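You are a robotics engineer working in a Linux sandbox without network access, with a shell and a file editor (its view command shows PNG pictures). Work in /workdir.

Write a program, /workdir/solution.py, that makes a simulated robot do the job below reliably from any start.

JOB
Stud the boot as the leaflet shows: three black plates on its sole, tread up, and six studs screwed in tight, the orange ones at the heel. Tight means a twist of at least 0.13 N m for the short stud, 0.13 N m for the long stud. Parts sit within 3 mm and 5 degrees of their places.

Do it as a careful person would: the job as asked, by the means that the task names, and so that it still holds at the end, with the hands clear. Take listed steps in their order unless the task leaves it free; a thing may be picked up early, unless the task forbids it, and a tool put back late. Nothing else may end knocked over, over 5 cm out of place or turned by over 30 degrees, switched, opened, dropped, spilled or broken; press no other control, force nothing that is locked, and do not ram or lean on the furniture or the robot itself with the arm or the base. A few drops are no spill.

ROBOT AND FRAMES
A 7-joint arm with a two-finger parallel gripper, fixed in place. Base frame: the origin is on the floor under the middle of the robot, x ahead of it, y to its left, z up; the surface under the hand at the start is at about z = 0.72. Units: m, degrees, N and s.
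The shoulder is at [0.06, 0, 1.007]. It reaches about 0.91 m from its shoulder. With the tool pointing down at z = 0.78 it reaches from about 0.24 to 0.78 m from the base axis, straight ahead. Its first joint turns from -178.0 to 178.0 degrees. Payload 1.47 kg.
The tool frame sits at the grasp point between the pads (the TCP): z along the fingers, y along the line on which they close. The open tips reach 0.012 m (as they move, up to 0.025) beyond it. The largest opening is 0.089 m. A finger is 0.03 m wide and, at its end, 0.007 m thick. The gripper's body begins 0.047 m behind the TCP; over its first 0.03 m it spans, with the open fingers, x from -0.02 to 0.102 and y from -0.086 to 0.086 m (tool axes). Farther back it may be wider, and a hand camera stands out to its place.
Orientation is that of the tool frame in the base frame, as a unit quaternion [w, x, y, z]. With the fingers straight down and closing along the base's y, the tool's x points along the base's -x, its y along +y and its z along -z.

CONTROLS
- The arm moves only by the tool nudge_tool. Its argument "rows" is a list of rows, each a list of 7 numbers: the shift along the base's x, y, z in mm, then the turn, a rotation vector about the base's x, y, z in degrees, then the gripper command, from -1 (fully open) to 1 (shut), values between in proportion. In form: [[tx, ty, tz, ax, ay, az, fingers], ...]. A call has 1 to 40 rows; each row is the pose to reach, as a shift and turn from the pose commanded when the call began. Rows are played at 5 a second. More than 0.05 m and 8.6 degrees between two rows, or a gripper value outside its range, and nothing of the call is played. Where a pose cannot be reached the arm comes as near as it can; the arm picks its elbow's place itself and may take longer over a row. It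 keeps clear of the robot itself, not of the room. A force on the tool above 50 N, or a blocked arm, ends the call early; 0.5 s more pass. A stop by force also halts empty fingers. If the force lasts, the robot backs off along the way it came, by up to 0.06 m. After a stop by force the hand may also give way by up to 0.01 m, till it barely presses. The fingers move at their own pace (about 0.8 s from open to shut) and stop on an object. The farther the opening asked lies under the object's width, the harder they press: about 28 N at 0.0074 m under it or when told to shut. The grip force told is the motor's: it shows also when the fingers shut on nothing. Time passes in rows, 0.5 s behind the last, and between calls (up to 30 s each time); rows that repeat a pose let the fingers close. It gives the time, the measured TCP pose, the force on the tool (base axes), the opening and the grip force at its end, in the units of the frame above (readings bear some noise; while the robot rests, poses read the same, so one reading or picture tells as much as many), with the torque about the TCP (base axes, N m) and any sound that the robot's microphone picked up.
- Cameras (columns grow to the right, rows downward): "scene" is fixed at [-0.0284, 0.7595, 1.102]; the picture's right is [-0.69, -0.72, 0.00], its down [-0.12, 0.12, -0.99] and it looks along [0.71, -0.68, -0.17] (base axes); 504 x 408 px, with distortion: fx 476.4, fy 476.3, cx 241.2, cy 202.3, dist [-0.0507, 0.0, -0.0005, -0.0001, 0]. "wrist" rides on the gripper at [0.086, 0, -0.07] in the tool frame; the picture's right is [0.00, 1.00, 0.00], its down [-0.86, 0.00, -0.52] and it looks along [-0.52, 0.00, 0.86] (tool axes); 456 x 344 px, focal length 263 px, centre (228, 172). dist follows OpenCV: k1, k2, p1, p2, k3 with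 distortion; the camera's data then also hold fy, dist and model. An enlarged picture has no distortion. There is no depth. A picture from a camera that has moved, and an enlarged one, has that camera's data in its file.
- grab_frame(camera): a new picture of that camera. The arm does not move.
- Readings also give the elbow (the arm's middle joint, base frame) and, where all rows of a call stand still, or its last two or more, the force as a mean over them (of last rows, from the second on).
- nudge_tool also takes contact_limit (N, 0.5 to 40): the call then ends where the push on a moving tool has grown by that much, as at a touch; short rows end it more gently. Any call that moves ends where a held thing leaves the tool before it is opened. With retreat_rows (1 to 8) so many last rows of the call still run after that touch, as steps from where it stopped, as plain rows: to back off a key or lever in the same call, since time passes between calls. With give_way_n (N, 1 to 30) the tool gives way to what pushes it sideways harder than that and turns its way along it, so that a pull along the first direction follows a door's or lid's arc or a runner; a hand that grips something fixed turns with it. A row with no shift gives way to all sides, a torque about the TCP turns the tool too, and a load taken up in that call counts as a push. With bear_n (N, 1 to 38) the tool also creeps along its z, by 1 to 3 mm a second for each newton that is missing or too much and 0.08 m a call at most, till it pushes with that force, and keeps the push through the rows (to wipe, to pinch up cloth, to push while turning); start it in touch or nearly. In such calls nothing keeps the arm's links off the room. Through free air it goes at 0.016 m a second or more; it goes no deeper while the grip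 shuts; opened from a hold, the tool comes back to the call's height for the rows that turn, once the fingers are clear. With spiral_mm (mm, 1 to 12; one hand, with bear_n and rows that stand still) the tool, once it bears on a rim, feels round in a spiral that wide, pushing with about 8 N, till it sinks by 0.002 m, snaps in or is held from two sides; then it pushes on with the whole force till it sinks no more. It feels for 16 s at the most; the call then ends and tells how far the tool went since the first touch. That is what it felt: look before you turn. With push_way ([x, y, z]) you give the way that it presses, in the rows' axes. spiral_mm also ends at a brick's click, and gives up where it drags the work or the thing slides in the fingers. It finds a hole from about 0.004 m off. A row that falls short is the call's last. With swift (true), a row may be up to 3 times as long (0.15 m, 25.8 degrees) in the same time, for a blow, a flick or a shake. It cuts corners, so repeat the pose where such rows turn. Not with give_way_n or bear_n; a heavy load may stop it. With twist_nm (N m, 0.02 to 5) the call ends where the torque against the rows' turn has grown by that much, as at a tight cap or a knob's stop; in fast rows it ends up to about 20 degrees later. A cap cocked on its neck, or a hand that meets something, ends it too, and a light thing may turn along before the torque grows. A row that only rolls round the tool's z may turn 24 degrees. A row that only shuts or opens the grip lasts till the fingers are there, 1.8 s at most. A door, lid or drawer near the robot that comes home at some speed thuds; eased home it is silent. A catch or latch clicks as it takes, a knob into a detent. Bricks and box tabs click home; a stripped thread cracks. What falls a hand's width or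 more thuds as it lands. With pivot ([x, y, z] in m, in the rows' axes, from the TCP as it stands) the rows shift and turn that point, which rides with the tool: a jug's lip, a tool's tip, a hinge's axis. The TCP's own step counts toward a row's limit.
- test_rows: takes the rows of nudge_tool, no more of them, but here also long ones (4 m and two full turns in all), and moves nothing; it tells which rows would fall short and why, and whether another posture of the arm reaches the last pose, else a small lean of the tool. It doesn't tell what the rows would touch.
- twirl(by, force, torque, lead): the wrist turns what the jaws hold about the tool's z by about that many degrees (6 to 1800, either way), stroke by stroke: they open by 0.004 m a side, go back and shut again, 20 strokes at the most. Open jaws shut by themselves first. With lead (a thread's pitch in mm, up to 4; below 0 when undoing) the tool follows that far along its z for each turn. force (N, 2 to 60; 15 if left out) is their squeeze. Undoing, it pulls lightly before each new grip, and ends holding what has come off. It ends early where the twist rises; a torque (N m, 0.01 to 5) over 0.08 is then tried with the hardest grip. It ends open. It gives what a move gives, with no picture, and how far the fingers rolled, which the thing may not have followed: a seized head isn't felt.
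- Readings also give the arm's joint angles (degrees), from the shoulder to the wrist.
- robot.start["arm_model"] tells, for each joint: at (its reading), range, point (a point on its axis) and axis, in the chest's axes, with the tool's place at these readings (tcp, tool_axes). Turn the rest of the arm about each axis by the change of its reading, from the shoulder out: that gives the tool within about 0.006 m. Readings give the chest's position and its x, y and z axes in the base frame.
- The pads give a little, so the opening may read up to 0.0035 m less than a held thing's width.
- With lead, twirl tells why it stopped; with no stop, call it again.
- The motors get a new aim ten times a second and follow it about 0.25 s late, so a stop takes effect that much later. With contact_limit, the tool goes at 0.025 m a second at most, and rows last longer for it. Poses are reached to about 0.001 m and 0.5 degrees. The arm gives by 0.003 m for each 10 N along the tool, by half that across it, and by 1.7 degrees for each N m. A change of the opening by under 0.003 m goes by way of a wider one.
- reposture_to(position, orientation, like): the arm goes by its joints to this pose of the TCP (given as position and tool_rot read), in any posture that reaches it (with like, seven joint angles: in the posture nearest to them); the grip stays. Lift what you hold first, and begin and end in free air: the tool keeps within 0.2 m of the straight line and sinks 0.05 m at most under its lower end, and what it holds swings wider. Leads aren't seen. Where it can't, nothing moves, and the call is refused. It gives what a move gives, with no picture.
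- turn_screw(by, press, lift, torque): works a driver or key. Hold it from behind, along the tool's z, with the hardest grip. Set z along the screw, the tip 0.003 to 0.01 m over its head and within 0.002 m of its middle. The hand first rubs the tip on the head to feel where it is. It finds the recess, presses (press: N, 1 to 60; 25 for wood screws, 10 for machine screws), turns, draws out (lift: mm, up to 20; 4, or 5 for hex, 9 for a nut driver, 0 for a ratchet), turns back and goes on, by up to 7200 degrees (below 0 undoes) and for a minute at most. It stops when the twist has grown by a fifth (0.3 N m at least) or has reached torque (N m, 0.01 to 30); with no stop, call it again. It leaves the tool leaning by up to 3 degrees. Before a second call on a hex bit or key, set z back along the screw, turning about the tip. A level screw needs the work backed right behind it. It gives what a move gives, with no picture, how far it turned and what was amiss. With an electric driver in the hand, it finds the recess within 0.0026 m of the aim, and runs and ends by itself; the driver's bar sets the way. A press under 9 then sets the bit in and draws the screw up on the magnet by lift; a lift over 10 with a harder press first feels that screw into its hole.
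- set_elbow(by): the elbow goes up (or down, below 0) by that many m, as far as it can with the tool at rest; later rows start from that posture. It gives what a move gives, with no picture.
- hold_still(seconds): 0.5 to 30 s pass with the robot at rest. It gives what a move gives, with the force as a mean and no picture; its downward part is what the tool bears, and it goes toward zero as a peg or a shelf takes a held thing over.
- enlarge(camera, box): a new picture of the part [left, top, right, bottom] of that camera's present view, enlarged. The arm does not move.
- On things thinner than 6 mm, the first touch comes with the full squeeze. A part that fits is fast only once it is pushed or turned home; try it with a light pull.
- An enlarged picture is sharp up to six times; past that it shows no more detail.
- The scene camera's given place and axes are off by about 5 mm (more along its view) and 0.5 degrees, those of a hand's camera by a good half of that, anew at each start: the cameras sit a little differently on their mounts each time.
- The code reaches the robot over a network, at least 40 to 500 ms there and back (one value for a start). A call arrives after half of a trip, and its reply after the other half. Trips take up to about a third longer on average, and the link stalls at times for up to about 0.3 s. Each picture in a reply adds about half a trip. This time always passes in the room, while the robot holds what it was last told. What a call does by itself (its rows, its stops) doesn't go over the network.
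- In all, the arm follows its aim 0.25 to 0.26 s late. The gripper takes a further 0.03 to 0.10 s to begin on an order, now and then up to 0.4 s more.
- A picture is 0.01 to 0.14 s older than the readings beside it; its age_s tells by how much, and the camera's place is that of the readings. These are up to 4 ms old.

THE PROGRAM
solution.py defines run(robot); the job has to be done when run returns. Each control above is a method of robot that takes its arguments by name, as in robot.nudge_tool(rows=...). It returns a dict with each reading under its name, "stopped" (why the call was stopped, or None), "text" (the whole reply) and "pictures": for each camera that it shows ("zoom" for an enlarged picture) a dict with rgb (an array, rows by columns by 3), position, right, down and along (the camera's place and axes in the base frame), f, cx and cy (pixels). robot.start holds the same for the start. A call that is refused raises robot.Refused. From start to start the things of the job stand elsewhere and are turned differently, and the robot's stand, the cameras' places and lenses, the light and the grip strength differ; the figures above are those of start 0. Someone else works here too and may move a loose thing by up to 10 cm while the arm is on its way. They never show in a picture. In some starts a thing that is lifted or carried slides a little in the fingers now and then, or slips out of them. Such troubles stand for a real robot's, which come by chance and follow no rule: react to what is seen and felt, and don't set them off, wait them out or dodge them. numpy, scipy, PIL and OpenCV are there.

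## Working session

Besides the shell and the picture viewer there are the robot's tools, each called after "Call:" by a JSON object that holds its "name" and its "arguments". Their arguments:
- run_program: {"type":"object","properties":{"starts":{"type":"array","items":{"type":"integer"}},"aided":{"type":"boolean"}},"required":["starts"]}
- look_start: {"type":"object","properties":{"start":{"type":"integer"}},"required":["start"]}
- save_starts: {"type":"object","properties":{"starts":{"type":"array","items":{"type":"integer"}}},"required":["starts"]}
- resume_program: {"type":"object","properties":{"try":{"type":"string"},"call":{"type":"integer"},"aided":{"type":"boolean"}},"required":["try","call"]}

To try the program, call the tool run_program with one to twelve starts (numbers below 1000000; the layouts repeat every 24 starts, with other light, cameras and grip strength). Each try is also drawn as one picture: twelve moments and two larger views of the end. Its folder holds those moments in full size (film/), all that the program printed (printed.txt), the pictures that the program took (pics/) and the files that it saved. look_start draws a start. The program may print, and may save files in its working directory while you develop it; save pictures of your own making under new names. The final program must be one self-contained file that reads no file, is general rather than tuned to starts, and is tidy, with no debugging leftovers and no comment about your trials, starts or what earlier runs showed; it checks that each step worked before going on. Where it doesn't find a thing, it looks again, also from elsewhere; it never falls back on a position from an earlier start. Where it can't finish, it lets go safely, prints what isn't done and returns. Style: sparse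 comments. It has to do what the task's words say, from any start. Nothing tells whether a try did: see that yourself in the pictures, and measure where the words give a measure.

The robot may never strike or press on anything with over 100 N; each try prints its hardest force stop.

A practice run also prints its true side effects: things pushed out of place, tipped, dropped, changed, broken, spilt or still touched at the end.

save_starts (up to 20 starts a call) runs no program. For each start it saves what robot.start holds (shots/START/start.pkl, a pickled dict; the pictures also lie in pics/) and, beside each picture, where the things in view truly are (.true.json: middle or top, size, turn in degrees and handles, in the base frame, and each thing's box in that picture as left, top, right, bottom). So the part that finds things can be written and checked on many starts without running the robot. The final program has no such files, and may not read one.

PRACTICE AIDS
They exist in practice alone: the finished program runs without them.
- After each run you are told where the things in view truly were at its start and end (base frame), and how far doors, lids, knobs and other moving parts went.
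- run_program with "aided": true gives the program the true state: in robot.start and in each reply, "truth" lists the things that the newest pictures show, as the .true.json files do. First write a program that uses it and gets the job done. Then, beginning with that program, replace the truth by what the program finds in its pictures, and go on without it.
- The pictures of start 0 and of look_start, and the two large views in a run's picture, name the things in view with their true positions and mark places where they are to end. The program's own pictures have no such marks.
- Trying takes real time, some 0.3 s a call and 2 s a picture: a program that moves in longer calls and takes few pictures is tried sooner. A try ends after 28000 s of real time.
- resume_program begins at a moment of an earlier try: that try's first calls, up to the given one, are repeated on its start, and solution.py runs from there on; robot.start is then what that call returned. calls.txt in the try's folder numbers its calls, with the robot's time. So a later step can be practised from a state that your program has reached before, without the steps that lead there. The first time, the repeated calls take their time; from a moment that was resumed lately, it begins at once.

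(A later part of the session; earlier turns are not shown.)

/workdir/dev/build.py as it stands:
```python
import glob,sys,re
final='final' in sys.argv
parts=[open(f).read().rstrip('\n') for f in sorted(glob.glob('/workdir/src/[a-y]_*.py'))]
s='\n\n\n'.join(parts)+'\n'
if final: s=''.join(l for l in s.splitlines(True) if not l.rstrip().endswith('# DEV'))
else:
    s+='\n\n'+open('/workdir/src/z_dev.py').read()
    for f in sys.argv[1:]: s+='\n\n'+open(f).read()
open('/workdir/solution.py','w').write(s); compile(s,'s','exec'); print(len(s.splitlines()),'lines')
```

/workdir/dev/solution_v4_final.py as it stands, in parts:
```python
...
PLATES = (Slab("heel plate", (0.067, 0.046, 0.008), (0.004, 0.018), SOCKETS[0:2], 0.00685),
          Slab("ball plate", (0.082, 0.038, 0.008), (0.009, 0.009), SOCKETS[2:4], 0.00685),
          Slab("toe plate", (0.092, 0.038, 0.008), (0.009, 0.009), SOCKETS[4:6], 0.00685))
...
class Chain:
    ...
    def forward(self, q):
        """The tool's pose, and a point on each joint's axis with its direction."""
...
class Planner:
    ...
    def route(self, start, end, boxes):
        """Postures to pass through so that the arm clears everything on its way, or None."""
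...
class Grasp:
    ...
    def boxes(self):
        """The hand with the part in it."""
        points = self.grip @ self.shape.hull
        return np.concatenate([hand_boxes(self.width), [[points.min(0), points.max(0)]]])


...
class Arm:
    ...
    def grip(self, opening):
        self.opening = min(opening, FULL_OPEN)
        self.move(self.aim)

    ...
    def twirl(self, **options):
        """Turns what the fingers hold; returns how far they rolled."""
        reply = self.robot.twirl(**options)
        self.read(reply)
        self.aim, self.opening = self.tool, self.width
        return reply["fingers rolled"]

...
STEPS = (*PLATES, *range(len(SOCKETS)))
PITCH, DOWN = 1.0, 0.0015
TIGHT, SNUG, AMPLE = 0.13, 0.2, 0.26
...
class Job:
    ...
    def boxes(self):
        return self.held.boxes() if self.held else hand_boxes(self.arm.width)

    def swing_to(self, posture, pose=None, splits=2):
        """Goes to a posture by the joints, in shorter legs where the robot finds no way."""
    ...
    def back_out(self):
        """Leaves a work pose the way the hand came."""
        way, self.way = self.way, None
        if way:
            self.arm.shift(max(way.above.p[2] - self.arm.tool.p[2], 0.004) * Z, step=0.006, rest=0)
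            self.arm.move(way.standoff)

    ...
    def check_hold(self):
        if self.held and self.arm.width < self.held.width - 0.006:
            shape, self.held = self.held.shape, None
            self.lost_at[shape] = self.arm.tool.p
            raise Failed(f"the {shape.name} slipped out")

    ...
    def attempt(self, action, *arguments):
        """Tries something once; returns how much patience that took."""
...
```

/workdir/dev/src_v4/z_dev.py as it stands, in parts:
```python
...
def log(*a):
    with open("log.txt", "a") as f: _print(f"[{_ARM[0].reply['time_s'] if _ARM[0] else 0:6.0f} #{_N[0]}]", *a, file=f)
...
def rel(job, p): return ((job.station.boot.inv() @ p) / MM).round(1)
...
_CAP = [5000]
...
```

```bash
cd /workdir; cat > dev/x6.py <<'E'
import os as _os
_rng = np.random.default_rng(int.from_bytes(_os.urandom(4), "little"))
_CAP[0] = 5200
_Job = Job
class Job(_Job):
    armed = False
    def truth(self, shape):
        self.arm.robot.grab_frame(camera="scene"); self.arm.robot.grab_frame(camera="wrist")
        r = self.arm.robot.hold_still(seconds=0.5)
        return [(rel(self, np.array(t["centre"])).round().astype(int).tolist(), t.get("tilt"), t.get("yaw")) for t in r.get("truth", []) if t["name"] == shape.name and "centre" in t]
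    def travel(self, posture, pose):
        if self.held and self.armed:
            self.armed = False; arm = self.arm; self.back_out()
            stops = self.planner.route(arm.q, posture, self.boxes())
            if stops:
                legs = np.array([arm.q, *stops]); P = self.chain.forward(legs)[0].p
                s = np.r_[0, np.cumsum(np.linalg.norm(np.diff(P, axis=0), axis=1) + 0.01)]; u = _rng.uniform() ** 1.5; at = u * s[-1]
                k = int(np.searchsorted(s, at)); f = (at - s[k - 1]) / (s[k] - s[k - 1])
                for q in legs[1:k]: self.swing_to(q)
                self.swing_to(legs[k - 1] + f * (legs[k] - legs[k - 1]))
                shape = self.held.shape; before = self.truth(shape)
                arm.grip(self.held.width + 0.008); arm.robot.hold_still(seconds=2); arm.grip(0)
                after = self.truth(shape)
                log("DROP", shape.name, round(u, 2), "from", rel(self, arm.tool.p).round(), "to", [a for a in after if not any(np.abs(np.subtract(a[0], b[0])).max() < 3 for b in before)])
                self.check_hold()
        return _Job.travel(self, posture, pose)
    def check_plate(self, plate): pass
    def screw_in(self, shape, socket):
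        self.arm.twirl(by=500, lead=PITCH, torque=SNUG); return 1.0
    def work(self):
        self.attempt(self.find_station)
        for step in STEPS:
            self.armed, patience, t0 = True, 14, self.arm.reply["time_s"]
            while step not in self.fitted and patience > 0:
                patience -= self.attempt(self.fit_plate if step in PLATES else self.fit_stud, step)
            log("RESULT", getattr(step, "name", step), step in self.fitted, 14 - patience, round(self.arm.reply["time_s"] - t0))
            if step not in self.fitted and self.held: self.held.setbacks = 4; self.attempt(self.carry)
E
python3 dev/build.py dev/x6.py
```

```text
1712 lines
```

Call:
{"name": "run_program", "arguments": {"starts": [24,25,27,29,30,32,33,35,37,39,42,47], "aided": true}}

```text
start 24: the program ran to its end; ended at 2153 s after 994 calls; force stops 0; side effects: none; picture: runs/021_start24/film.png
truly, at the start (base frame, m): toe plate middle [0.58, 0.21, 0.746], turned -2.0 degrees; heel plate middle [0.66, 0.216, 0.746], turned 3.0 degrees; ball plate middle [0.74, 0.208, 0.746], turned 0.0 degrees; short stud middle [0.512, -0.214, 0.742], turned 7.0 degrees; short stud middle [0.667, -0.24, 0.748], turned -73.0 degrees; short stud middle [0.672, -0.339, 0.739], turned 170.0 degrees; short stud middle [0.718, -0.338, 0.739], turned 10.0 degrees; long stud middle [0.522, -0.342, 0.745], turned -147.0 degrees; long stud middle [0.717, -0.195, 0.74], turned 178.0 degrees; boot on its last middle [0.655, -0.03, 0.818], turned -90.0 degrees
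truly, at the end (base frame, m): toe plate middle [0.562, 0.212, 0.75], turned -179.0 degrees; heel plate middle [0.655, 0.073, 0.902], turned -90.0 degrees; ball plate middle [0.655, -0.048, 0.902], turned -90.0 degrees; short stud middle [0.631, -0.048, 0.914], turned -84.0 degrees; short stud middle [0.625, -0.098, 0.914], turned 63.0 degrees; short stud middle [0.681, -0.098, 0.914], turned -178.0 degrees; short stud middle [0.679, -0.048, 0.914], turned -114.0 degrees; long stud middle [0.677, 0.072, 0.917], turned 16.0 degrees; long stud middle [0.634, 0.072, 0.917], turned -134.0 degrees; boot on its last middle [0.655, -0.03, 0.818], turned -90.0 degrees; boot stud work board middle [0.655, -0.03, 0.731], turned -90.0 degrees
Trouble: the heel plate slipped out
Trouble: the ball plate slipped out
Trouble: the toe plate slipped out
Trouble: the fingers did not close on the toe plate
Trouble: the fingers did not close on the toe plate
Trouble: the fingers did not close on the toe plate
Trouble: no toe plate was found
Trouble: no toe plate was found
Trouble: the long stud slipped out
Trouble: the long stud slipped out
Trouble: the short stud slipped out
Trouble: the short stud slipped out
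Trouble: the short stud slipped out
Trouble: the short stud slipped out
Done: heel plate.
Done: ball plate.
Not done: toe plate.
Done: stud 1 of the heel plate, 1.00 N m.
Done: stud 2 of the heel plate, 1.00 N m.
Done: stud 1 of the ball plate, 1.00 N m.
Done: stud 2 of the ball plate, 1.00 N m.
Done: stud 1 of the toe plate, 1.00 N m.
Done: stud 2 of the toe plate, 1.00 N m.

start 25: the program ran to its end; ended at 1436 s after 798 calls; force stops 0; side effects: none; picture: runs/021_start25/film.png
truly, at the start (base frame, m): toe plate middle [0.53, 0.36, 0.746], turned -2.0 degrees; heel plate middle [0.61, 0.365, 0.746], turned 3.0 degrees; ball plate middle [0.69, 0.358, 0.746], turned 0.0 degrees; short stud middle [0.473, -0.068, 0.742], turned 13.0 degrees; short stud middle [0.606, -0.053, 0.739], turned 79.0 degrees; short stud middle [0.616, -0.234, 0.728], turned 173.0 degrees; short stud middle [0.713, -0.109, 0.742], turned 102.0 degrees; long stud middle [0.527, -0.208, 0.745], turned 87.0 degrees; long stud middle [0.717, -0.075, 0.745], turned 64.0 degrees; boot on its last middle [0.605, 0.12, 0.818], turned -90.0 degrees
truly, at the end (base frame, m): toe plate middle [0.603, 0.052, 0.902], turned 90.0 degrees; heel plate middle [0.605, 0.222, 0.902], turned -90.0 degrees; ball plate middle [0.745, 0.274, 0.736], turned -6.0 degrees; short stud middle [0.629, 0.102, 0.914], turned -131.0 degrees; short stud middle [0.631, 0.052, 0.914], turned -165.0 degrees; short stud middle [0.581, 0.102, 0.914], turned 80.0 degrees; short stud middle [0.575, 0.052, 0.914], turned 135.0 degrees; long stud middle [0.627, 0.223, 0.917], turned 60.0 degrees; long stud middle [0.584, 0.223, 0.917], turned -119.0 degrees; boot on its last middle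 [0.605, 0.12, 0.818], turned -90.0 degrees; boot stud work board middle [0.605, 0.12, 0.731], turned -90.0 degrees
Trouble: the heel plate slipped out
Trouble: the ball plate slipped out
Trouble: no ball plate can be gripped
Trouble: no ball plate can be gripped
Trouble: no ball plate can be gripped
Trouble: the toe plate slipped out
Trouble: the fingers did not close on the toe plate
Trouble: the long stud slipped out
Trouble: the long stud slipped out
Trouble: the short stud slipped out
Trouble: the short stud slipped out
Trouble: the short stud slipped out
Trouble: the short stud slipped out
Done: heel plate.
Not done: ball plate.
Done: toe plate.
Done: stud 1 of the heel plate, 1.00 N m.
Done: stud 2 of the heel plate, 1.00 N m.
Done: stud 1 of the ball plate, 1.00 N m.
Done: stud 2 of the ball plate, 1.00 N m.
Done: stud 1 of the toe plate, 1.00 N m.
Done: stud 2 of the toe plate, 1.00 N m.

start 27: the program ran to its end; ended at 2703 s after 1076 calls; force stops 0; side effects: none; picture: runs/021_start27/film.png
truly, at the start (base frame, m): toe plate middle [0.53, 0.46, 0.746], turned -2.0 degrees; heel plate middle [0.61, 0.465, 0.746], turned 3.0 degrees; ball plate middle [0.69, 0.458, 0.746], turned 0.0 degrees; short stud middle [0.473, 0.091, 0.742], turned 53.0 degrees; short stud middle [0.64, 0.046, 0.742], turned -57.0 degrees; short stud middle [0.617, -0.052, 0.748], turned -56.0 degrees; short stud middle [0.679, -0.052, 0.748], turned -39.0 degrees; long stud middle [0.501, -0.043, 0.745], turned -83.0 degrees; long stud middle [0.711, 0.063, 0.745], turned 38.0 degrees; boot on its last middle [0.605, 0.22, 0.818], turned -90.0 degrees
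truly, at the end (base frame, m): toe plate middle [0.557, 0.479, 0.742], turned 0.0 degrees; heel plate middle [0.63, 0.42, 0.742], turned -36.0 degrees; ball plate middle [0.605, 0.202, 0.902], turned 90.0 degrees; short stud middle [0.575, 0.152, 0.914], turned 175.0 degrees; short stud middle [0.629, 0.202, 0.914], turned -122.0 degrees; short stud middle [0.581, 0.202, 0.914], turned 120.0 degrees; short stud middle [0.631, 0.152, 0.914], turned 54.0 degrees; long stud middle [0.527, 0.298, 0.74], turned -142.0 degrees; long stud middle [0.584, 0.322, 0.917], turned -111.0 degrees; boot on its last middle [0.605, 0.22, 0.818], turned -90.0 degrees; boot stud work board middle [0.605, 0.22, 0.731], turned -90.0 degrees
Trouble: the heel plate slipped out
Trouble: the heel plate could not be lined up
Trouble: the heel plate could not be lined up
Trouble: the heel plate could not be lined up
Trouble: the ball plate slipped out
Trouble: the toe plate slipped out
Trouble: the fingers did not close on the toe plate
Trouble: no toe plate can be gripped
Trouble: no toe plate can be gripped
Trouble: no toe plate can be gripped
Trouble: the long stud slipped out
Trouble: the long stud slipped out
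Trouble: no long stud can be gripped
Trouble: no long stud can be gripped
Trouble: no long stud can be gripped
Trouble: the short stud slipped out
Trouble: the short stud slipped out
Trouble: the short stud slipped out
Trouble: the short stud slipped out
Trouble: no short stud can be gripped
Not done: heel plate.
Done: ball plate.
Not done: toe plate.
Done: stud 1 of the heel plate, 1.00 N m.
Not done: stud 2 of the heel plate.
Done: stud 1 of the ball plate, 1.00 N m.
Done: stud 2 of the ball plate, 1.00 N m.
Done: stud 1 of the toe plate, 1.00 N m.
Done: stud 2 of the toe plate, 1.00 N m.

start 29: the program ran to its end; ended at 2292 s after 880 calls; force stops 0; side effects: none; picture: runs/021_start29/film.png
truly, at the start (base frame, m): toe plate middle [0.53, 0.21, 0.746], turned -2.0 degrees; heel plate middle [0.61, 0.215, 0.746], turned 3.0 degrees; ball plate middle [0.69, 0.208, 0.746], turned 0.0 degrees; short stud middle [0.555, -0.24, 0.748], turned -90.0 degrees; short stud middle [0.617, -0.24, 0.748], turned -73.0 degrees; short stud middle [0.656, -0.36, 0.742], turned 2.0 degrees; short stud middle [0.779, -0.259, 0.731], turned -29.0 degrees; long stud middle [0.594, -0.343, 0.745], turned -144.0 degrees; long stud middle [0.722, -0.191, 0.745], turned -84.0 degrees; boot on its last middle [0.605, -0.03, 0.818], turned -90.0 degrees
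truly, at the end (base frame, m): toe plate middle [0.603, -0.099, 0.902], turned -90.0 degrees; heel plate middle [0.628, 0.222, 0.754], turned -178.0 degrees; ball plate middle [0.605, -0.048, 0.902], turned -90.0 degrees; short stud middle [0.581, -0.048, 0.914], turned 155.0 degrees; short stud middle [0.53, -0.134, 0.74], turned -85.0 degrees; short stud middle [0.575, -0.098, 0.914], turned -149.0 degrees; short stud middle [0.629, -0.048, 0.914], turned -24.0 degrees; long stud middle [0.584, 0.072, 0.917], turned 47.0 degrees; long stud middle [0.555, -0.301, 0.75], turned -30.0 degrees; boot on its last middle [0.605, -0.03, 0.818], turned -90.0 degrees; boot stud work board middle [0.605, -0.03, 0.731], turned -90.0 degrees
Trouble: the heel plate slipped out
Trouble: no heel plate was found
Trouble: no heel plate was found
Trouble: no heel plate was found
Trouble: the ball plate slipped out
Trouble: the toe plate slipped out
Trouble: the long stud slipped out
Trouble: the long stud slipped out
Trouble: the hand met something on its way in
Trouble: the hand met something on its way in
Trouble: the hand met something on its way in
Trouble: the hand met something on its way in
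Trouble: the short stud slipped out
Trouble: the short stud slipped out
Trouble: the short stud slipped out
Trouble: the short stud slipped out
Trouble: no short stud can be gripped
Trouble: no short stud can be gripped
Trouble: no short stud can be gripped
Not done: heel plate.
Done: ball plate.
Done: toe plate.
Done: stud 1 of the heel plate, 1.00 N m.
Not done: stud 2 of the heel plate.
Done: stud 1 of the ball plate, 1.00 N m.
Done: stud 2 of the ball plate, 1.00 N m.
Done: stud 1 of the toe plate, 1.00 N m.
Not done: stud 2 of the toe plate.

start 30: the program ran to its end; ended at 2844 s after 1324 calls; force stops 0; side effects: none; picture: runs/021_start30/film.png
truly, at the start (base frame, m): toe plate middle [0.53, 0.26, 0.746], turned -2.0 degrees; heel plate middle [0.61, 0.265, 0.746], turned 3.0 degrees; ball plate middle [0.69, 0.258, 0.746], turned 0.0 degrees; short stud middle [0.519, -0.179, 0.739], turned 79.0 degrees; short stud middle [0.594, -0.16, 0.742], turned 161.0 degrees; short stud middle [0.582, -0.337, 0.728], turned -69.0 degrees; short stud middle [0.708, -0.263, 0.742], turned -3.0 degrees; long stud middle [0.517, -0.313, 0.745], turned -96.0 degrees; long stud middle [0.769, -0.214, 0.729], turned 84.0 degrees
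truly, at the end (base frame, m): toe plate middle [0.602, -0.037, 0.908], turned 92.0 degrees; heel plate middle [0.604, 0.122, 0.902], turned -90.0 degrees; ball plate middle [0.605, 0.002, 0.902], turned 90.0 degrees; short stud middle [0.629, 0.002, 0.914], turned 70.0 degrees; short stud middle [0.392, -0.221, 0.729], turned -15.0 degrees; short stud middle [0.581, 0.002, 0.914], turned 130.0 degrees; short stud middle [0.662, -0.237, 0.751], turned -144.0 degrees; long stud middle [0.6, -0.109, 0.899], turned -91.0 degrees; long stud middle [0.583, 0.122, 0.917], turned -8.0 degrees; boot on its last middle [0.604, 0.02, 0.818], turned -90.0 degrees; boot stud work board middle [0.605, 0.02, 0.731], turned -90.0 degrees
Trouble: the heel plate slipped out
Trouble: the ball plate slipped out
Trouble: the toe plate slipped out
Trouble: the toe plate slipped out
Trouble: no toe plate can be gripped
Trouble: no toe plate can be gripped
Trouble: no toe plate can be gripped
Trouble: the long stud slipped out
Trouble: the fingers did not close on the long stud
Trouble: the long stud could not be lined up
Trouble: the long stud could not be lined up
Trouble: the long stud could not be lined up
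Trouble: the short stud slipped out
Trouble: the short stud slipped out
Trouble: the short stud slipped out
Trouble: the hand met something on its way in
Trouble: the hand met something on its way in
Trouble: the hand met something on its way in
Trouble: the hand met something on its way in
Trouble: the hand met something on its way in
Trouble: the short stud slipped out
Trouble: the hand met something on its way in
Trouble: the hand met something on its way in
Trouble: the hand met something on its way in
Trouble: the hand met something on its way in
Trouble: the hand met something on its way in
Done: heel plate.
Done: ball plate.
Not done: toe plate.
Done: stud 1 of the heel plate, 1.00 N m.
Not done: stud 2 of the heel plate.
Done: stud 1 of the ball plate, 1.00 N m.
Done: stud 2 of the ball plate, 1.00 N m.
Not done: stud 1 of the toe plate.
Not done: stud 2 of the toe plate.

start 32: the program ran to its end; ended at 1295 s after 682 calls; force stops 0; side effects: none; picture: runs/021_start32/film.png
truly, at the start (base frame, m): toe plate middle [0.53, 0.36, 0.746], turned -2.0 degrees; heel plate middle [0.61, 0.365, 0.746], turned 3.0 degrees; ball plate middle [0.69, 0.358, 0.746], turned 0.0 degrees; short stud middle [0.512, -0.071, 0.742], turned -45.0 degrees; short stud middle [0.608, -0.049, 0.742], turned -37.0 degrees; short stud middle [0.602, -0.229, 0.729], turned 44.0 degrees; short stud middle [0.655, -0.253, 0.729], turned 65.0 degrees; long stud middle [0.518, -0.206, 0.745], turned -1.0 degrees; long stud middle [0.735, -0.115, 0.745], turned -82.0 degrees
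truly, at the end (base frame, m): toe plate middle [0.603, 0.051, 0.902], turned -90.0 degrees; heel plate middle [0.605, 0.223, 0.902], turned -90.0 degrees; ball plate middle [0.605, 0.102, 0.902], turned 90.0 degrees; short stud middle [0.591, -0.018, 0.739], turned -152.0 degrees; short stud middle [0.581, 0.102, 0.914], turned -70.0 degrees; short stud middle [0.552, -0.234, 0.728], turned 125.0 degrees; short stud middle [0.629, 0.102, 0.914], turned -161.0 degrees; long stud middle [0.627, 0.222, 0.917], turned 29.0 degrees; long stud middle [0.584, 0.222, 0.917], turned 151.0 degrees; boot on its last middle [0.605, 0.12, 0.818], turned -90.0 degrees; boot stud work board middle [0.605, 0.12, 0.731], turned -90.0 degrees
Trouble: the heel plate slipped out
Trouble: the ball plate slipped out
Trouble: the toe plate slipped out
Trouble: the long stud slipped out
Trouble: the long stud slipped out
Trouble: the short stud slipped out
Trouble: the short stud slipped out
Trouble: the short stud slipped out
Trouble: no short stud can be gripped
Trouble: no short stud can be gripped
Trouble: no short stud can be gripped
Trouble: no short stud can be gripped
Trouble: no short stud can be gripped
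Trouble: no short stud can be gripped
Trouble: no short stud can be gripped
Done: heel plate.
Done: ball plate.
Done: toe plate.
Done: stud 1 of the heel plate, 1.00 N m.
Done: stud 2 of the heel plate, 1.00 N m.
Done: stud 1 of the ball plate, 1.00 N m.
Done: stud 2 of the ball plate, 1.00 N m.
Not done: stud 1 of the toe plate.
Not done: stud 2 of the toe plate.

start 33: the program ran to its end; ended at 1468 s after 738 calls; force stops 0; side effects: none; picture: runs/021_start33/film.png
truly, at the start (base frame, m): toe plate middle [0.53, 0.46, 0.746], turned -2.0 degrees; heel plate middle [0.61, 0.465, 0.746], turned 3.0 degrees; ball plate middle [0.69, 0.458, 0.746], turned 0.0 degrees; short stud middle [0.568, 0.048, 0.739], turned -20.0 degrees; short stud middle [0.611, 0.058, 0.742], turned -86.0 degrees; short stud middle [0.617, -0.052, 0.748], turned -56.0 degrees; short stud middle [0.68, -0.085, 0.742], turned 28.0 degrees; long stud middle [0.483, -0.045, 0.745], turned 96.0 degrees; long stud middle [0.729, 0.021, 0.745], turned 24.0 degrees; boot on its last middle [0.605, 0.22, 0.818], turned -90.0 degrees
truly, at the end (base frame, m): toe plate middle [0.602, 0.151, 0.902], turned 90.0 degrees; heel plate middle [0.605, 0.322, 0.902], turned -90.0 degrees; ball plate middle [0.737, 0.461, 0.736], turned 177.0 degrees; short stud middle [0.629, 0.202, 0.914], turned 88.0 degrees; short stud middle [0.575, 0.152, 0.914], turned -125.0 degrees; short stud middle [0.631, 0.152, 0.914], turned 174.0 degrees; short stud middle [0.581, 0.202, 0.914], turned 119.0 degrees; long stud middle [0.584, 0.322, 0.917], turned 8.0 degrees; long stud middle [0.627, 0.322, 0.917], turned 157.0 degrees; boot on its last middle [0.605, 0.22,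 0.818], turned -90.0 degrees; boot stud work board middle [0.605, 0.22, 0.731], turned -90.0 degrees
Trouble: the heel plate slipped out
Trouble: the ball plate slipped out
Trouble: no ball plate can be gripped
Trouble: no ball plate can be gripped
Trouble: no ball plate can be gripped
Trouble: the toe plate slipped out
Trouble: the long stud slipped out
Trouble: the long stud slipped out
Trouble: the short stud slipped out
Trouble: the short stud slipped out
Trouble: the short stud slipped out
Trouble: the short stud slipped out
Done: heel plate.
Not done: ball plate.
Done: toe plate.
Done: stud 1 of the heel plate, 1.00 N m.
Done: stud 2 of the heel plate, 1.00 N m.
Done: stud 1 of the ball plate, 1.00 N m.
Done: stud 2 of the ball plate, 1.00 N m.
Done: stud 1 of the toe plate, 1.00 N m.
Done: stud 2 of the toe plate, 1.00 N m.

start 35: the program ran to its end; ended at 2483 s after 1135 calls; force stops 0; side effects: none; picture: runs/021_start35/film.png
truly, at the start (base frame, m): toe plate middle [0.58, 0.21, 0.746], turned -2.0 degrees; heel plate middle [0.66, 0.215, 0.746], turned 3.0 degrees; ball plate middle [0.74, 0.208, 0.746], turned 0.0 degrees; short stud middle [0.568, -0.243, 0.739], turned 89.0 degrees; short stud middle [0.628, -0.202, 0.742], turned -5.0 degrees; short stud middle [0.635, -0.341, 0.742], turned 62.0 degrees; short stud middle [0.702, -0.386, 0.731], turned -122.0 degrees; long stud middle [0.555, -0.386, 0.734], turned -101.0 degrees; long stud middle [0.716, -0.21, 0.745], turned -15.0 degrees
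truly, at the end (base frame, m): toe plate middle [0.652, -0.098, 0.902], turned -90.0 degrees; heel plate middle [0.655, 0.072, 0.902], turned -90.0 degrees; ball plate middle [0.655, -0.048, 0.902], turned -90.0 degrees; short stud middle [0.679, -0.048, 0.914], turned -114.0 degrees; short stud middle [0.631, -0.048, 0.914], turned -115.0 degrees; short stud middle [0.624, -0.098, 0.914], turned -56.0 degrees; short stud middle [0.68, -0.098, 0.914], turned -178.0 degrees; long stud middle [0.631, -0.338, 0.74], turned 138.0 degrees; long stud middle [0.633, 0.073, 0.917], turned -104.0 degrees; boot on its last middle [0.655, -0.03, 0.818], turned -90.0 degrees; boot stud work board middle [0.655, -0.03, 0.731], turned -90.0 degrees
Trouble: the heel plate slipped out
Trouble: the ball plate slipped out
Trouble: the toe plate slipped out
Trouble: the long stud slipped out
Trouble: the hand met something on its way in
Trouble: the hand met something on its way in
Trouble: the hand met something on its way in
Trouble: the long stud slipped out
Trouble: the long stud slipped out
Trouble: the hand met something on its way in
Trouble: the hand met something on its way in
Trouble: the hand met something on its way in
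Trouble: the hand met something on its way in
Trouble: the hand met something on its way in
Trouble: the short stud slipped out
Trouble: the short stud slipped out
Trouble: the short stud slipped out
Trouble: the short stud slipped out
Done: heel plate.
Done: ball plate.
Done: toe plate.
Done: stud 1 of the heel plate, 1.00 N m.
Not done: stud 2 of the heel plate.
Done: stud 1 of the ball plate, 1.00 N m.
Done: stud 2 of the ball plate, 1.00 N m.
Done: stud 1 of the toe plate, 1.00 N m.
Done: stud 2 of the toe plate, 1.00 N m.

start 37: the program ran to its end; ended at 1762 s after 830 calls; force stops 0; side effects: none; picture: runs/021_start37/film.png
truly, at the start (base frame, m): toe plate middle [0.53, 0.26, 0.746], turned -2.0 degrees; heel plate middle [0.61, 0.265, 0.746], turned 3.0 degrees; ball plate middle [0.69, 0.258, 0.746], turned 0.0 degrees; short stud middle [0.518, -0.212, 0.739], turned -92.0 degrees; short stud middle [0.617, -0.19, 0.748], turned -73.0 degrees; short stud middle [0.672, -0.349, 0.731], turned 34.0 degrees; short stud middle [0.736, -0.332, 0.731], turned -51.0 degrees; long stud middle [0.596, -0.385, 0.729], turned 11.0 degrees; long stud middle [0.804, -0.157, 0.729], turned 100.0 degrees; boot on its last middle [0.605, 0.02, 0.818], turned -90.0 degrees
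truly, at the end (base frame, m): toe plate middle [0.603, -0.049, 0.902], turned 90.0 degrees; heel plate middle [0.605, 0.122, 0.902], turned -90.0 degrees; ball plate middle [0.605, 0.002, 0.902], turned -90.0 degrees; short stud middle [0.629, 0.002, 0.914], turned -170.0 degrees; short stud middle [0.631, -0.048, 0.914], turned 68.0 degrees; short stud middle [0.581, 0.002, 0.914], turned -80.0 degrees; short stud middle [0.575, -0.048, 0.914], turned 95.0 degrees; long stud middle [0.627, 0.122, 0.917], turned 81.0 degrees; long stud middle [0.584, 0.122, 0.917], turned -158.0 degrees; boot on its last middle [0.605, 0.02, 0.818], turned -90.0 degrees; boot stud work board middle [0.605, 0.02, 0.731], turned -90.0 degrees
Trouble: the heel plate slipped out
Trouble: the ball plate slipped out
Trouble: the toe plate slipped out
Trouble: the long stud slipped out
Trouble: the hand met something on its way in
Trouble: the long stud slipped out
Trouble: the short stud slipped out
Trouble: the short stud slipped out
Trouble: the short stud slipped out
Trouble: the short stud slipped out
Done: heel plate.
Done: ball plate.
Done: toe plate.
Done: stud 1 of the heel plate, 1.00 N m.
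Done: stud 2 of the heel plate, 1.00 N m.
Done: stud 1 of the ball plate, 1.00 N m.
Done: stud 2 of the ball plate, 1.00 N m.
Done: stud 1 of the toe plate, 1.00 N m.
Done: stud 2 of the toe plate, 1.00 N m.

start 39: the program ran to its end; ended at 1940 s after 839 calls; force stops 0; side effects: none; picture: runs/021_start39/film.png
truly, at the start (base frame, m): toe plate middle [0.53, 0.21, 0.746], turned -2.0 degrees; heel plate middle [0.61, 0.215, 0.746], turned 3.0 degrees; ball plate middle [0.69, 0.208, 0.746], turned 0.0 degrees; short stud middle [0.498, -0.225, 0.742], turned 157.0 degrees; short stud middle [0.554, -0.208, 0.742], turned -16.0 degrees; short stud middle [0.616, -0.427, 0.729], turned 174.0 degrees; short stud middle [0.65, -0.405, 0.731], turned 29.0 degrees; long stud middle [0.465, -0.268, 0.745], turned -12.0 degrees; long stud middle [0.679, -0.24, 0.75], turned -5.0 degrees; boot on its last middle [0.605, -0.03, 0.818], turned -90.0 degrees
truly, at the end (base frame, m): toe plate middle [0.602, -0.098, 0.902], turned -90.0 degrees; heel plate middle [0.642, 0.162, 0.736], turned 37.0 degrees; ball plate middle [0.605, -0.048, 0.902], turned -90.0 degrees; short stud middle [0.575, -0.098, 0.914], turned -60.0 degrees; short stud middle [0.581, -0.048, 0.914], turned -145.0 degrees; short stud middle [0.631, -0.098, 0.914], turned 6.0 degrees; short stud middle [0.629, -0.048, 0.914], turned -114.0 degrees; long stud middle [0.627, 0.072, 0.917], turned 137.0 degrees; long stud middle [0.584, 0.072, 0.917], turned -133.0 degrees; boot on its last middle [0.605, -0.03, 0.818], turned -90.0 degrees; boot stud work board middle [0.605, -0.03, 0.731], turned -90.0 degrees
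Trouble: the heel plate slipped out
Trouble: no heel plate can be gripped
Trouble: no heel plate can be gripped
Trouble: no heel plate can be gripped
Trouble: the ball plate slipped out
Trouble: the toe plate slipped out
Trouble: the long stud slipped out
Trouble: the long stud slipped out
Trouble: the short stud slipped out
Trouble: the short stud slipped out
Trouble: the short stud slipped out
Trouble: the short stud slipped out
Not done: heel plate.
Done: ball plate.
Done: toe plate.
Done: stud 1 of the heel plate, 1.00 N m.
Done: stud 2 of the heel plate, 1.00 N m.
Done: stud 1 of the ball plate, 1.00 N m.
Done: stud 2 of the ball plate, 1.00 N m.
Done: stud 1 of the toe plate, 1.00 N m.
Done: stud 2 of the toe plate, 1.00 N m.

start 42: the program ran to its end; ended at 2591 s after 970 calls; force stops 0; side effects: none; picture: runs/021_start42/film.png
truly, at the start (base frame, m): toe plate middle [0.53, 0.46, 0.746], turned -2.0 degrees; heel plate middle [0.61, 0.465, 0.746], turned 3.0 degrees; ball plate middle [0.69, 0.458, 0.746], turned 0.0 degrees; short stud middle [0.506, 0.002, 0.742], turned 72.0 degrees; short stud middle [0.616, 0.047, 0.739], turned 99.0 degrees; short stud middle [0.604, -0.146, 0.731], turned -78.0 degrees; short stud middle [0.731, -0.104, 0.742], turned -74.0 degrees; long stud middle [0.551, -0.161, 0.734], turned 168.0 degrees; long stud middle [0.682, 0.039, 0.745], turned 156.0 degrees; boot on its last middle [0.605, 0.22, 0.818], turned -90.0 degrees
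truly, at the end (base frame, m): toe plate middle [0.729, 0.325, 0.736], turned -88.0 degrees; heel plate middle [0.605, 0.323, 0.902], turned -90.0 degrees; ball plate middle [0.715, 0.496, 0.75], turned -172.0 degrees; short stud middle [0.631, 0.152, 0.914], turned -156.0 degrees; short stud middle [0.629, 0.202, 0.914], turned -2.0 degrees; short stud middle [0.581, 0.202, 0.914], turned 119.0 degrees; short stud middle [0.575, 0.152, 0.914], turned 85.0 degrees; long stud middle [0.627, 0.322, 0.917], turned 97.0 degrees; long stud middle [0.584, 0.322, 0.917], turned 99.0 degrees; boot on its last middle [0.605, 0.22, 0.818], turned -90.0 degrees; boot stud work board middle [0.605, 0.22, 0.731], turned -90.0 degrees
Trouble: the heel plate slipped out
Trouble: the ball plate slipped out
Trouble: no ball plate was found
Trouble: no ball plate was found
Trouble: no ball plate was found
Trouble: the toe plate slipped out
Trouble: no toe plate can be gripped
Trouble: no toe plate can be gripped
Trouble: no toe plate can be gripped
Trouble: the long stud slipped out
Trouble: the long stud slipped out
Trouble: the short stud slipped out
Trouble: the short stud slipped out
Trouble: the short stud slipped out
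Trouble: the short stud slipped out
Done: heel plate.
Not done: ball plate.
Not done: toe plate.
Done: stud 1 of the heel plate, 1.00 N m.
Done: stud 2 of the heel plate, 1.00 N m.
Done: stud 1 of the ball plate, 1.00 N m.
Done: stud 2 of the ball plate, 1.00 N m.
Done: stud 1 of the toe plate, 1.00 N m.
Done: stud 2 of the toe plate, 1.00 N m.

start 47: the program ran to its end; ended at 2377 s after 808 calls; force stops 0; side effects: none; picture: runs/021_start47/film.png
truly, at the start (base frame, m): toe plate middle [0.53, 0.16, 0.746], turned -2.0 degrees; heel plate middle [0.61, 0.165, 0.746], turned 3.0 degrees; ball plate middle [0.69, 0.158, 0.746], turned 0.0 degrees; short stud middle [0.445, -0.309, 0.728], turned -75.0 degrees; short stud middle [0.596, -0.253, 0.739], turned -81.0 degrees; short stud middle [0.594, -0.414, 0.742], turned 40.0 degrees; short stud middle [0.658, -0.393, 0.742], turned 49.0 degrees; long stud middle [0.505, -0.436, 0.734], turned 26.0 degrees; long stud middle [0.668, -0.25, 0.745], turned 115.0 degrees; boot on its last middle [0.605, -0.08, 0.818], turned -90.0 degrees
truly, at the end (base frame, m): toe plate middle [0.602, -0.149, 0.902], turned 90.0 degrees; heel plate middle [0.605, 0.022, 0.902], turned -90.0 degrees; ball plate middle [0.705, -0.001, 0.742], turned -60.0 degrees; short stud middle [0.449, -0.357, 0.728], turned -145.0 degrees; short stud middle [0.629, -0.098, 0.914], turned 124.0 degrees; short stud middle [0.581, -0.098, 0.914], turned -30.0 degrees; long stud middle [0.627, 0.022, 0.917], turned -108.0 degrees; long stud middle [0.584, 0.022, 0.917], turned 12.0 degrees; boot on its last middle [0.605, -0.08, 0.818], turned -90.0 degrees; boot stud work board middle [0.605, -0.08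, 0.731], turned -90.0 degrees
Trouble: the heel plate slipped out
Trouble: the ball plate slipped out
Trouble: no ball plate can be gripped
Trouble: no ball plate can be gripped
Trouble: no ball plate can be gripped
Trouble: the toe plate slipped out
Trouble: the long stud slipped out
Trouble: the long stud slipped out
Trouble: the short stud slipped out
Trouble: the short stud slipped out
Trouble: no short stud can be gripped
Trouble: no short stud can be gripped
Trouble: no short stud can be gripped
Trouble: no short stud can be gripped
Trouble: no short stud can be gripped
Trouble: no short stud can be gripped
Trouble: no short stud can be gripped
Trouble: no short stud can be gripped
Done: heel plate.
Not done: ball plate.
Done: toe plate.
Done: stud 1 of the heel plate, 1.00 N m.
Done: stud 2 of the heel plate, 1.00 N m.
Done: stud 1 of the ball plate, 1.00 N m.
Done: stud 2 of the ball plate, 1.00 N m.
Not done: stud 1 of the toe plate.
Not done: stud 2 of the toe plate.
```

```bash
cd /workdir; for r in runs/021_start*; do echo "== ${r##*start} $(grep -m1 ' boot ' $r/log.txt | cut -d']' -f2)"; grep -E "DROP|RESULT" $r/log.txt | sed -E 's/^\[ *[0-9]+ (#[0-9]+)\]/\1/' | awk '/DROP/{printf "%s",$0; d=1; next} {print (d?"":"(no drop)") " => " $4,$5,$6,$7; d=0}' | sed -E 's/DROP //; s/ +/ /g; s/\. / /g' | cut -c1-170; done
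```

```text
== 24  boot [ 0.6551 -0.0298  0.7202
#17 heel plate 0.79 from [ 23 172 266.] to [([16, 189, 20], 171, 36.0)] => plate True 4 189
#43 ball plate 0.36 from [110 242 282.] to [([105, 237, 24], 19, 11.0)] => plate True 3 111
#64 toe plate 0.01 from [-91 236 93.] to [([-95, 235, 23], 23, 0.0)] => plate False 18 654
#190 long stud 0.44 from [ -34 -168 232.] to [([-57, -156, 20], 102, -122.0)] => True 5 243 
#210 long stud 0.18 from [-113 -173 95.] to [([-97, -174, 20], 102, -55.0)] => True 4 233 
#236 short stud 0.3 from [ 35 -237 228.] to [([-14, -206, 31], 90, -93.0)] => True 3 114 
#242 short stud 0.32 from [ -14 -285 120.] to [([-1, -250, 31], 90, 45.0)] => True 5 173 
#259 short stud 0.1 from [ -1 -242 107.] to [([-13, -235, 32], 111, 37.0)] => True 4 162 
#271 short stud 0.02 from [ -6 -248 102.] to [([10, -206, 31], 90, -84.0)] => True 5 224 
== 25  boot [0.6051 0.1204 0.7201
#17 heel plate 0.25 from [ 17 225 165.] to [([24, 224, 24], 22, -15.0)] => plate True 3 146
#39 ball plate 0.41 from [135 147 226.] to [([140, 154, 16], 0, -6.0)] => plate False 14 76
#62 toe plate 0.13 from [-92 229 159.] to [([-92, 231, 24], 26, -1.0)] => plate True 5 139
#94 long stud 0.18 from [ -31 -268 146.] to [([-30, -268, 37], 0, 90.0)] => True 4 162 
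#111 long stud 0.61 from [ 43 -125 268.] to [([29, -168, 20], 102, -176.0)] => True 5 292 
#150 short stud 0.66 from [ 23 -229 92.] to [([13, -228, 34], 0, 79.0)] => True 4 138 
#164 short stud 0.42 from [ 40 -233 275.] to [([-40, -226, 31], 90, -136.0)] => True 3 125 
#170 short stud 0.49 from [-115 -263 84.] to [([-187, -234, 8], 90, 127.0)] => True 4 152 
#183 short stud 0.89 from [ -50 -227 94.] to [([-37, -223, 31], 90, -66.0)] => True 4 157 
== 27  boot [0.6051 0.2203 0.7203
#17 heel plate 0.54 from [ 19 197 258.] to [([23, 200, 22], 14, -36.0)] => plate False 14 313
#53 ball plate 0.0 from [ 85 254 86.] to [([89, 255, 26], 0, 4.0)] => plate True 3 79
#63 toe plate 0.18 from [-61 254 188.] to [([-54, 257, 23], 21, 1.0)] => plate False 16 199
#102 long stud 0.75 from [ 4 -35 254.] to [([7, -64, 185], 105, 85.0)] => True 3 126 
#172 long stud 0.41 from [-101 68 237.] to [([-78, 78, 20], 102, -142.0)] => False 14 818 
#290 short stud 0.07 from [ 76 -257 118.] to [([76, -257, 34], 0, -38.0)] => True 3 109 
#296 short stud 0.07 from [-136 -130 124.] to [([-120, -118, 19], 90, -161.0)] => True 4 139 
#331 short stud 0.0 from [ 77 -256 106.] to [([76, -256, 34], 0, -38.0)] => True 5 337 
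#370 short stud 0.73 from [ 54 -130 241.] to [([68, -180, 21], 115, -7.0)] => True 9 535 
== 29  boot [ 0.6053 -0.0297  0.7192
#17 heel plate 0.19 from [ 22 250 158.] to [([22, 252, 35], 90, -178.0)] => plate False 17 720
#138 ball plate 0.0 from [ 83 242 97.] to [([84, 239, 27], 0, 0.0)] => plate True 3 146
#148 toe plate 0.75 from [-20 60 258.] to [([-22, 72, 185], 2, -58.0)] => plate True 3 98
#166 long stud 0.01 from [ 118 -158 95.] to [([118, -158, 26], 0, -86.0)] => True 3 142 
#178 long stud 0.94 from [ 26 80 269.] to [([28, 80, 192], 0, -86.0)] => False 14 487 
#242 short stud 0.83 from [-28 -64 293.] to [([74, -389, 10], 111, 84.0)] => True 3 136 
#248 short stud 0.16 from [ 29 -233 163.] to [([32, -234, 35], 0, -84.0)] => True 4 179 
#262 short stud 0.9 from [ -7 -100 258.] to [([-49, -162, 20], 90, 86.0)] => True 4 217 
#275 short stud 0.08 from [ -67 -183 90.] to [([-75, -104, 21], 45, -85.0)] => False 14 100 
== 30  boot [0.6052 0.0202 0.7202
#17 heel plate 0.3 from [ 25 258 203.] to [([30, 258, 23], 17, 1.0)] => plate True 3 157
#39 ball plate 0.89 from [ 28 14 256.] to [([30, 14, 184], 3, 78.0)] => plate True 3 146
#66 toe plate 0.17 from [-97 229 175.] to [([-126, 235, 16], 0, -11.0)] => plate False 16 411
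#141 long stud 0.57 from [ 10 -120 267.] to [([-7, -125, 180], 102, -97.0)] => True 5 209 
(no drop) => False 14 834 
#328 short stud 0.21 from [ 83 -272 126.] to [([64, -249, 31], 90, 100.0)] => True 4 147 
#338 short stud 0.15 from [ -12 -195 116.] to [([8, -152, 19], 90, -161.0)] => True 4 160 
#373 short stud 0.17 from [ 31 -258 110.] to [([58, -258, 31], 90, -144.0)] => False 15 362 
#403 short stud 0.5 from [-112 -294 82.] to [([-122, -287, 19], 90, -166.0), ([56, -257, 31], 90, -144.0)] => False 14 321 
== 32  boot [0.605  0.1203 0.7203
#17 heel plate 0.1 from [ 10 236 123.] to [([-16, 239, 23], 19, 0.0)] => plate True 3 115
#28 ball plate 0.27 from [104 246 238.] to [([110, 252, 22], 18, 1.0)] => plate True 4 152
#53 toe plate 0.12 from [-63 250 157.] to [([-56, 253, 24], 24, 0.0)] => plate True 3 119
#80 long stud 0.0 from [ -86 -326 93.] to [([-72, -308, 19], 90, -42.0)] => True 3 115 
#92 long stud 0.27 from [-117 -320 87.] to [([-52, -422, 8], 90, 16.0)] => True 4 275 
#121 short stud 0.16 from [ -82 -210 142.] to [([-92, -215, 19], 90, -84.0)] => True 4 156 
#131 short stud 0.46 from [ -16 -312 83.] to [([-52, -354, 8], 90, 125.0)] => True 5 181 
#148 short stud 0.84 from [ -39 -223 99.] to [([-14, -138, 19], 90, -152.0), ([-24, -18, 194], 0, -70.0)] => False 14 74 
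(no drop) => False 16 52 
== 33  boot [0.6052 0.2202 0.7195
#17 heel plate 0.21 from [ 14 226 161.] to [([18, 230, 26], 21, -12.0)] => plate True 4 200
#43 ball plate 0.49 from [102 249 326.] to [([132, 241, 16], 180, 177.0)] => plate False 14 81
#66 toe plate 0.35 from [-102 216 283.] to [([-108, 219, 22], 13, -10.0)] => plate True 3 117
#94 long stud 0.66 from [ 64 -6 242.] to [([129, -49, 20], 90, 71.0)] => True 3 126 
#106 long stud 0.86 from [ -8 -215 152.] to [([-74, -153, 20], 102, 86.0)] => True 4 219 
#134 short stud 0.02 from [ 14 -267 105.] to [([14, -267, 34], 0, -56.0)] => True 4 164 
#144 short stud 0.01 from [ 20 -182 87.] to [([19, -179, 22], 0, -87.0)] => True 5 195 
#161 short stud 0.13 from [ 21 -246 141.] to [([22, -245, 34], 0, -60.0)] => True 4 151 
#173 short stud 0.19 from [ 37 -220 153.] to [([37, -220, 34], 0, -45.0)] => True 3 161 
== 35  boot [ 0.6551 -0.0297  0.7205
#17 heel plate 0.44 from [ 30 253 257.] to [([28, 282, 22], 17, -2.0)] => plate True 3 156
#39 ball plate 0.11 from [101 226 127.] to [([109, 231, 22], 19, 1.0)] => plate True 3 91
#48 toe plate 0.91 from [ 2 -23 246.] to [([1, -43, 188], 22, 88.0)] => plate True 4 133
#68 long stud 0.8 from [ -51 -249 87.] to [([-56, -240, 36], 0, -92.0)] => True 11 495 
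#145 long stud 0.03 from [ -64 -237 104.] to [([-43, -243, 30], 90, -20.0)] => False 14 630 
#272 short stud 0.02 from [ 45 -354 89.] to [([26, -374, 8], 90, 61.0)] => True 4 147 
#282 short stud 0.15 from [-101 -220 96.] to [([-104, -142, 18], 90, 152.0)] => True 4 263 
#316 short stud 0.97 from [-204 -318 70.] to [([-243, -331, 8], 90, -87.0)] => True 5 306 
#345 short stud 0.42 from [-105 -257 91.] to [([-98, -258, 18], 90, 47.0)] => True 5 208 
== 37  boot [0.6053 0.0203 0.7194
#17 heel plate 0.75 from [ 26 185 265.] to [([28, 183, 17], 0, -41.0)] => plate True 3 160
#39 ball plate 0.02 from [ 86 232 99.] to [([104, 231, 24], 23, 0.0)] => plate True 4 175
#66 toe plate 0.4 from [-104 214 279.] to [([-92, 228, 25], 148, -174.0)] => plate True 4 162
#105 long stud 0.79 from [ -43 -255 84.] to [([-42, -222, 32], 90, 3.0)] => True 7 262 
#126 long stud 0.21 from [ -74 -251 97.] to [([-111, -298, 20], 90, 66.0)] => True 4 211 
#142 short stud 0.03 from [ 14 -227 109.] to [([14, -226, 35], 0, -67.0)] => True 3 130 
#148 short stud 0.8 from [ -11 -292 87.] to [([13, -308, 20], 90, -158.0)] => True 4 158 
#161 short stud 0.64 from [ -21 -191 309.] to [([186, -105, 10], 45, 154.0)] => True 5 221 
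#177 short stud 0.09 from [ 151 -139 82.] to [([206, -178, 9], 90, 161.0)] => True 5 222 
== 39  boot [ 0.6051 -0.0298  0.7204
#17 heel plate 0.9 from [ 11 132 249.] to [([37, 192, 16], 180, 37.0)] => plate False 14 165
#45 ball plate 0.4 from [116 161 212.] to [([115, 165, 16], 0, -9.0)] => plate True 3 146
#67 toe plate 0.76 from [-19 56 257.] to [([-17, 57, 184], 3, -57.0)] => plate True 3 143
#90 long stud 0.45 from [-126 -176 257.] to [([-289, -83, 9], 102, 122.0)] => True 3 149 
#102 long stud 0.95 from [ 3 -236 118.] to [([31, -207, 32], 102, 115.0)] => True 5 263 
#122 short stud 0.63 from [ -96 -135 258.] to [([-201, -70, 8], 90, -77.0)] => True 4 186 
#132 short stud 0.04 from [ -3 -384 89.] to [([17, -417, 8], 90, -159.0)] => True 5 220 
#171 short stud 0.66 from [ -34 -279 115.] to [([74, -224, 32], 111, -112.0)] => True 4 370 
#196 short stud 0.36 from [ 9 -287 94.] to [([10, -226, 31], 90, -128.0)] => True 5 236 
== 42  boot [0.605  0.2203 0.7201
#17 heel plate 0.16 from [ 13 230 146.] to [([14, 234, 26], 0, -9.0)] => plate True 3 162
#39 ball plate 0.33 from [105 269 275.] to [([111, 276, 30], 90, -172.0)] => plate False 17 761
#177 toe plate 0.7 from [ -1 94 272.] to [([124, 104, 16], 180, -88.0)] => plate False 14 226
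#221 long stud 0.67 from [-181 -342 103.] to [([-335, -413, 9], 102, -120.0)] => True 4 201 
#237 long stud 0.02 from [-302 -408 94.] to [([-304, -400, 9], 102, -122.0)] => True 5 316 
#266 short stud 0.27 from [ 134 -252 186.] to [([152, -254, 10], 115, -99.0)] => True 3 124 
#272 short stud 0.16 from [ -78 -218 150.] to [([-154, -227, 10], 115, 108.0)] => True 5 221 
#302 short stud 0.37 from [ 32 -323 73.] to [([15, -323, 19], 90, -64.0)] => True 4 294 
#316 short stud 0.37 from [-194 -239 69.] to [([-160, -253, 8], 90, 178.0)] => True 5 221 
== 47  boot [ 0.6053 -0.08    0.72  
#17 heel plate 0.09 from [ 13 247 121.] to [([13, 247, 26], 0, 3.0)] => plate True 3 107
#27 ball plate 0.77 from [ 62 73 264.] to [([100, 79, 22], 169, -60.0)] => plate False 14 324
#81 toe plate 0.66 from [-32 102 260.] to [([-17, 89, 192], 4, -47.0)] => plate True 3 130
#104 long stud 0.16 from [ -85 -346 82.] to [([-91, -336, 25], 0, 29.0)] => True 4 173 
#120 long stud 0.47 from [ -68 -283 91.] to [([-69, -283, 37], 0, 36.0)] => True 3 157 
#132 short stud 0.11 from [ -2 -300 129.] to [([-33, -506, 8], 90, -126.0)] => True 3 133 
#138 short stud 0.04 from [-168 -231 82.] to [([-157, -277, 8], 90, -145.0)] => True 5 194 
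(no drop) => False 16 490 
(no drop) => False 16 561 
```

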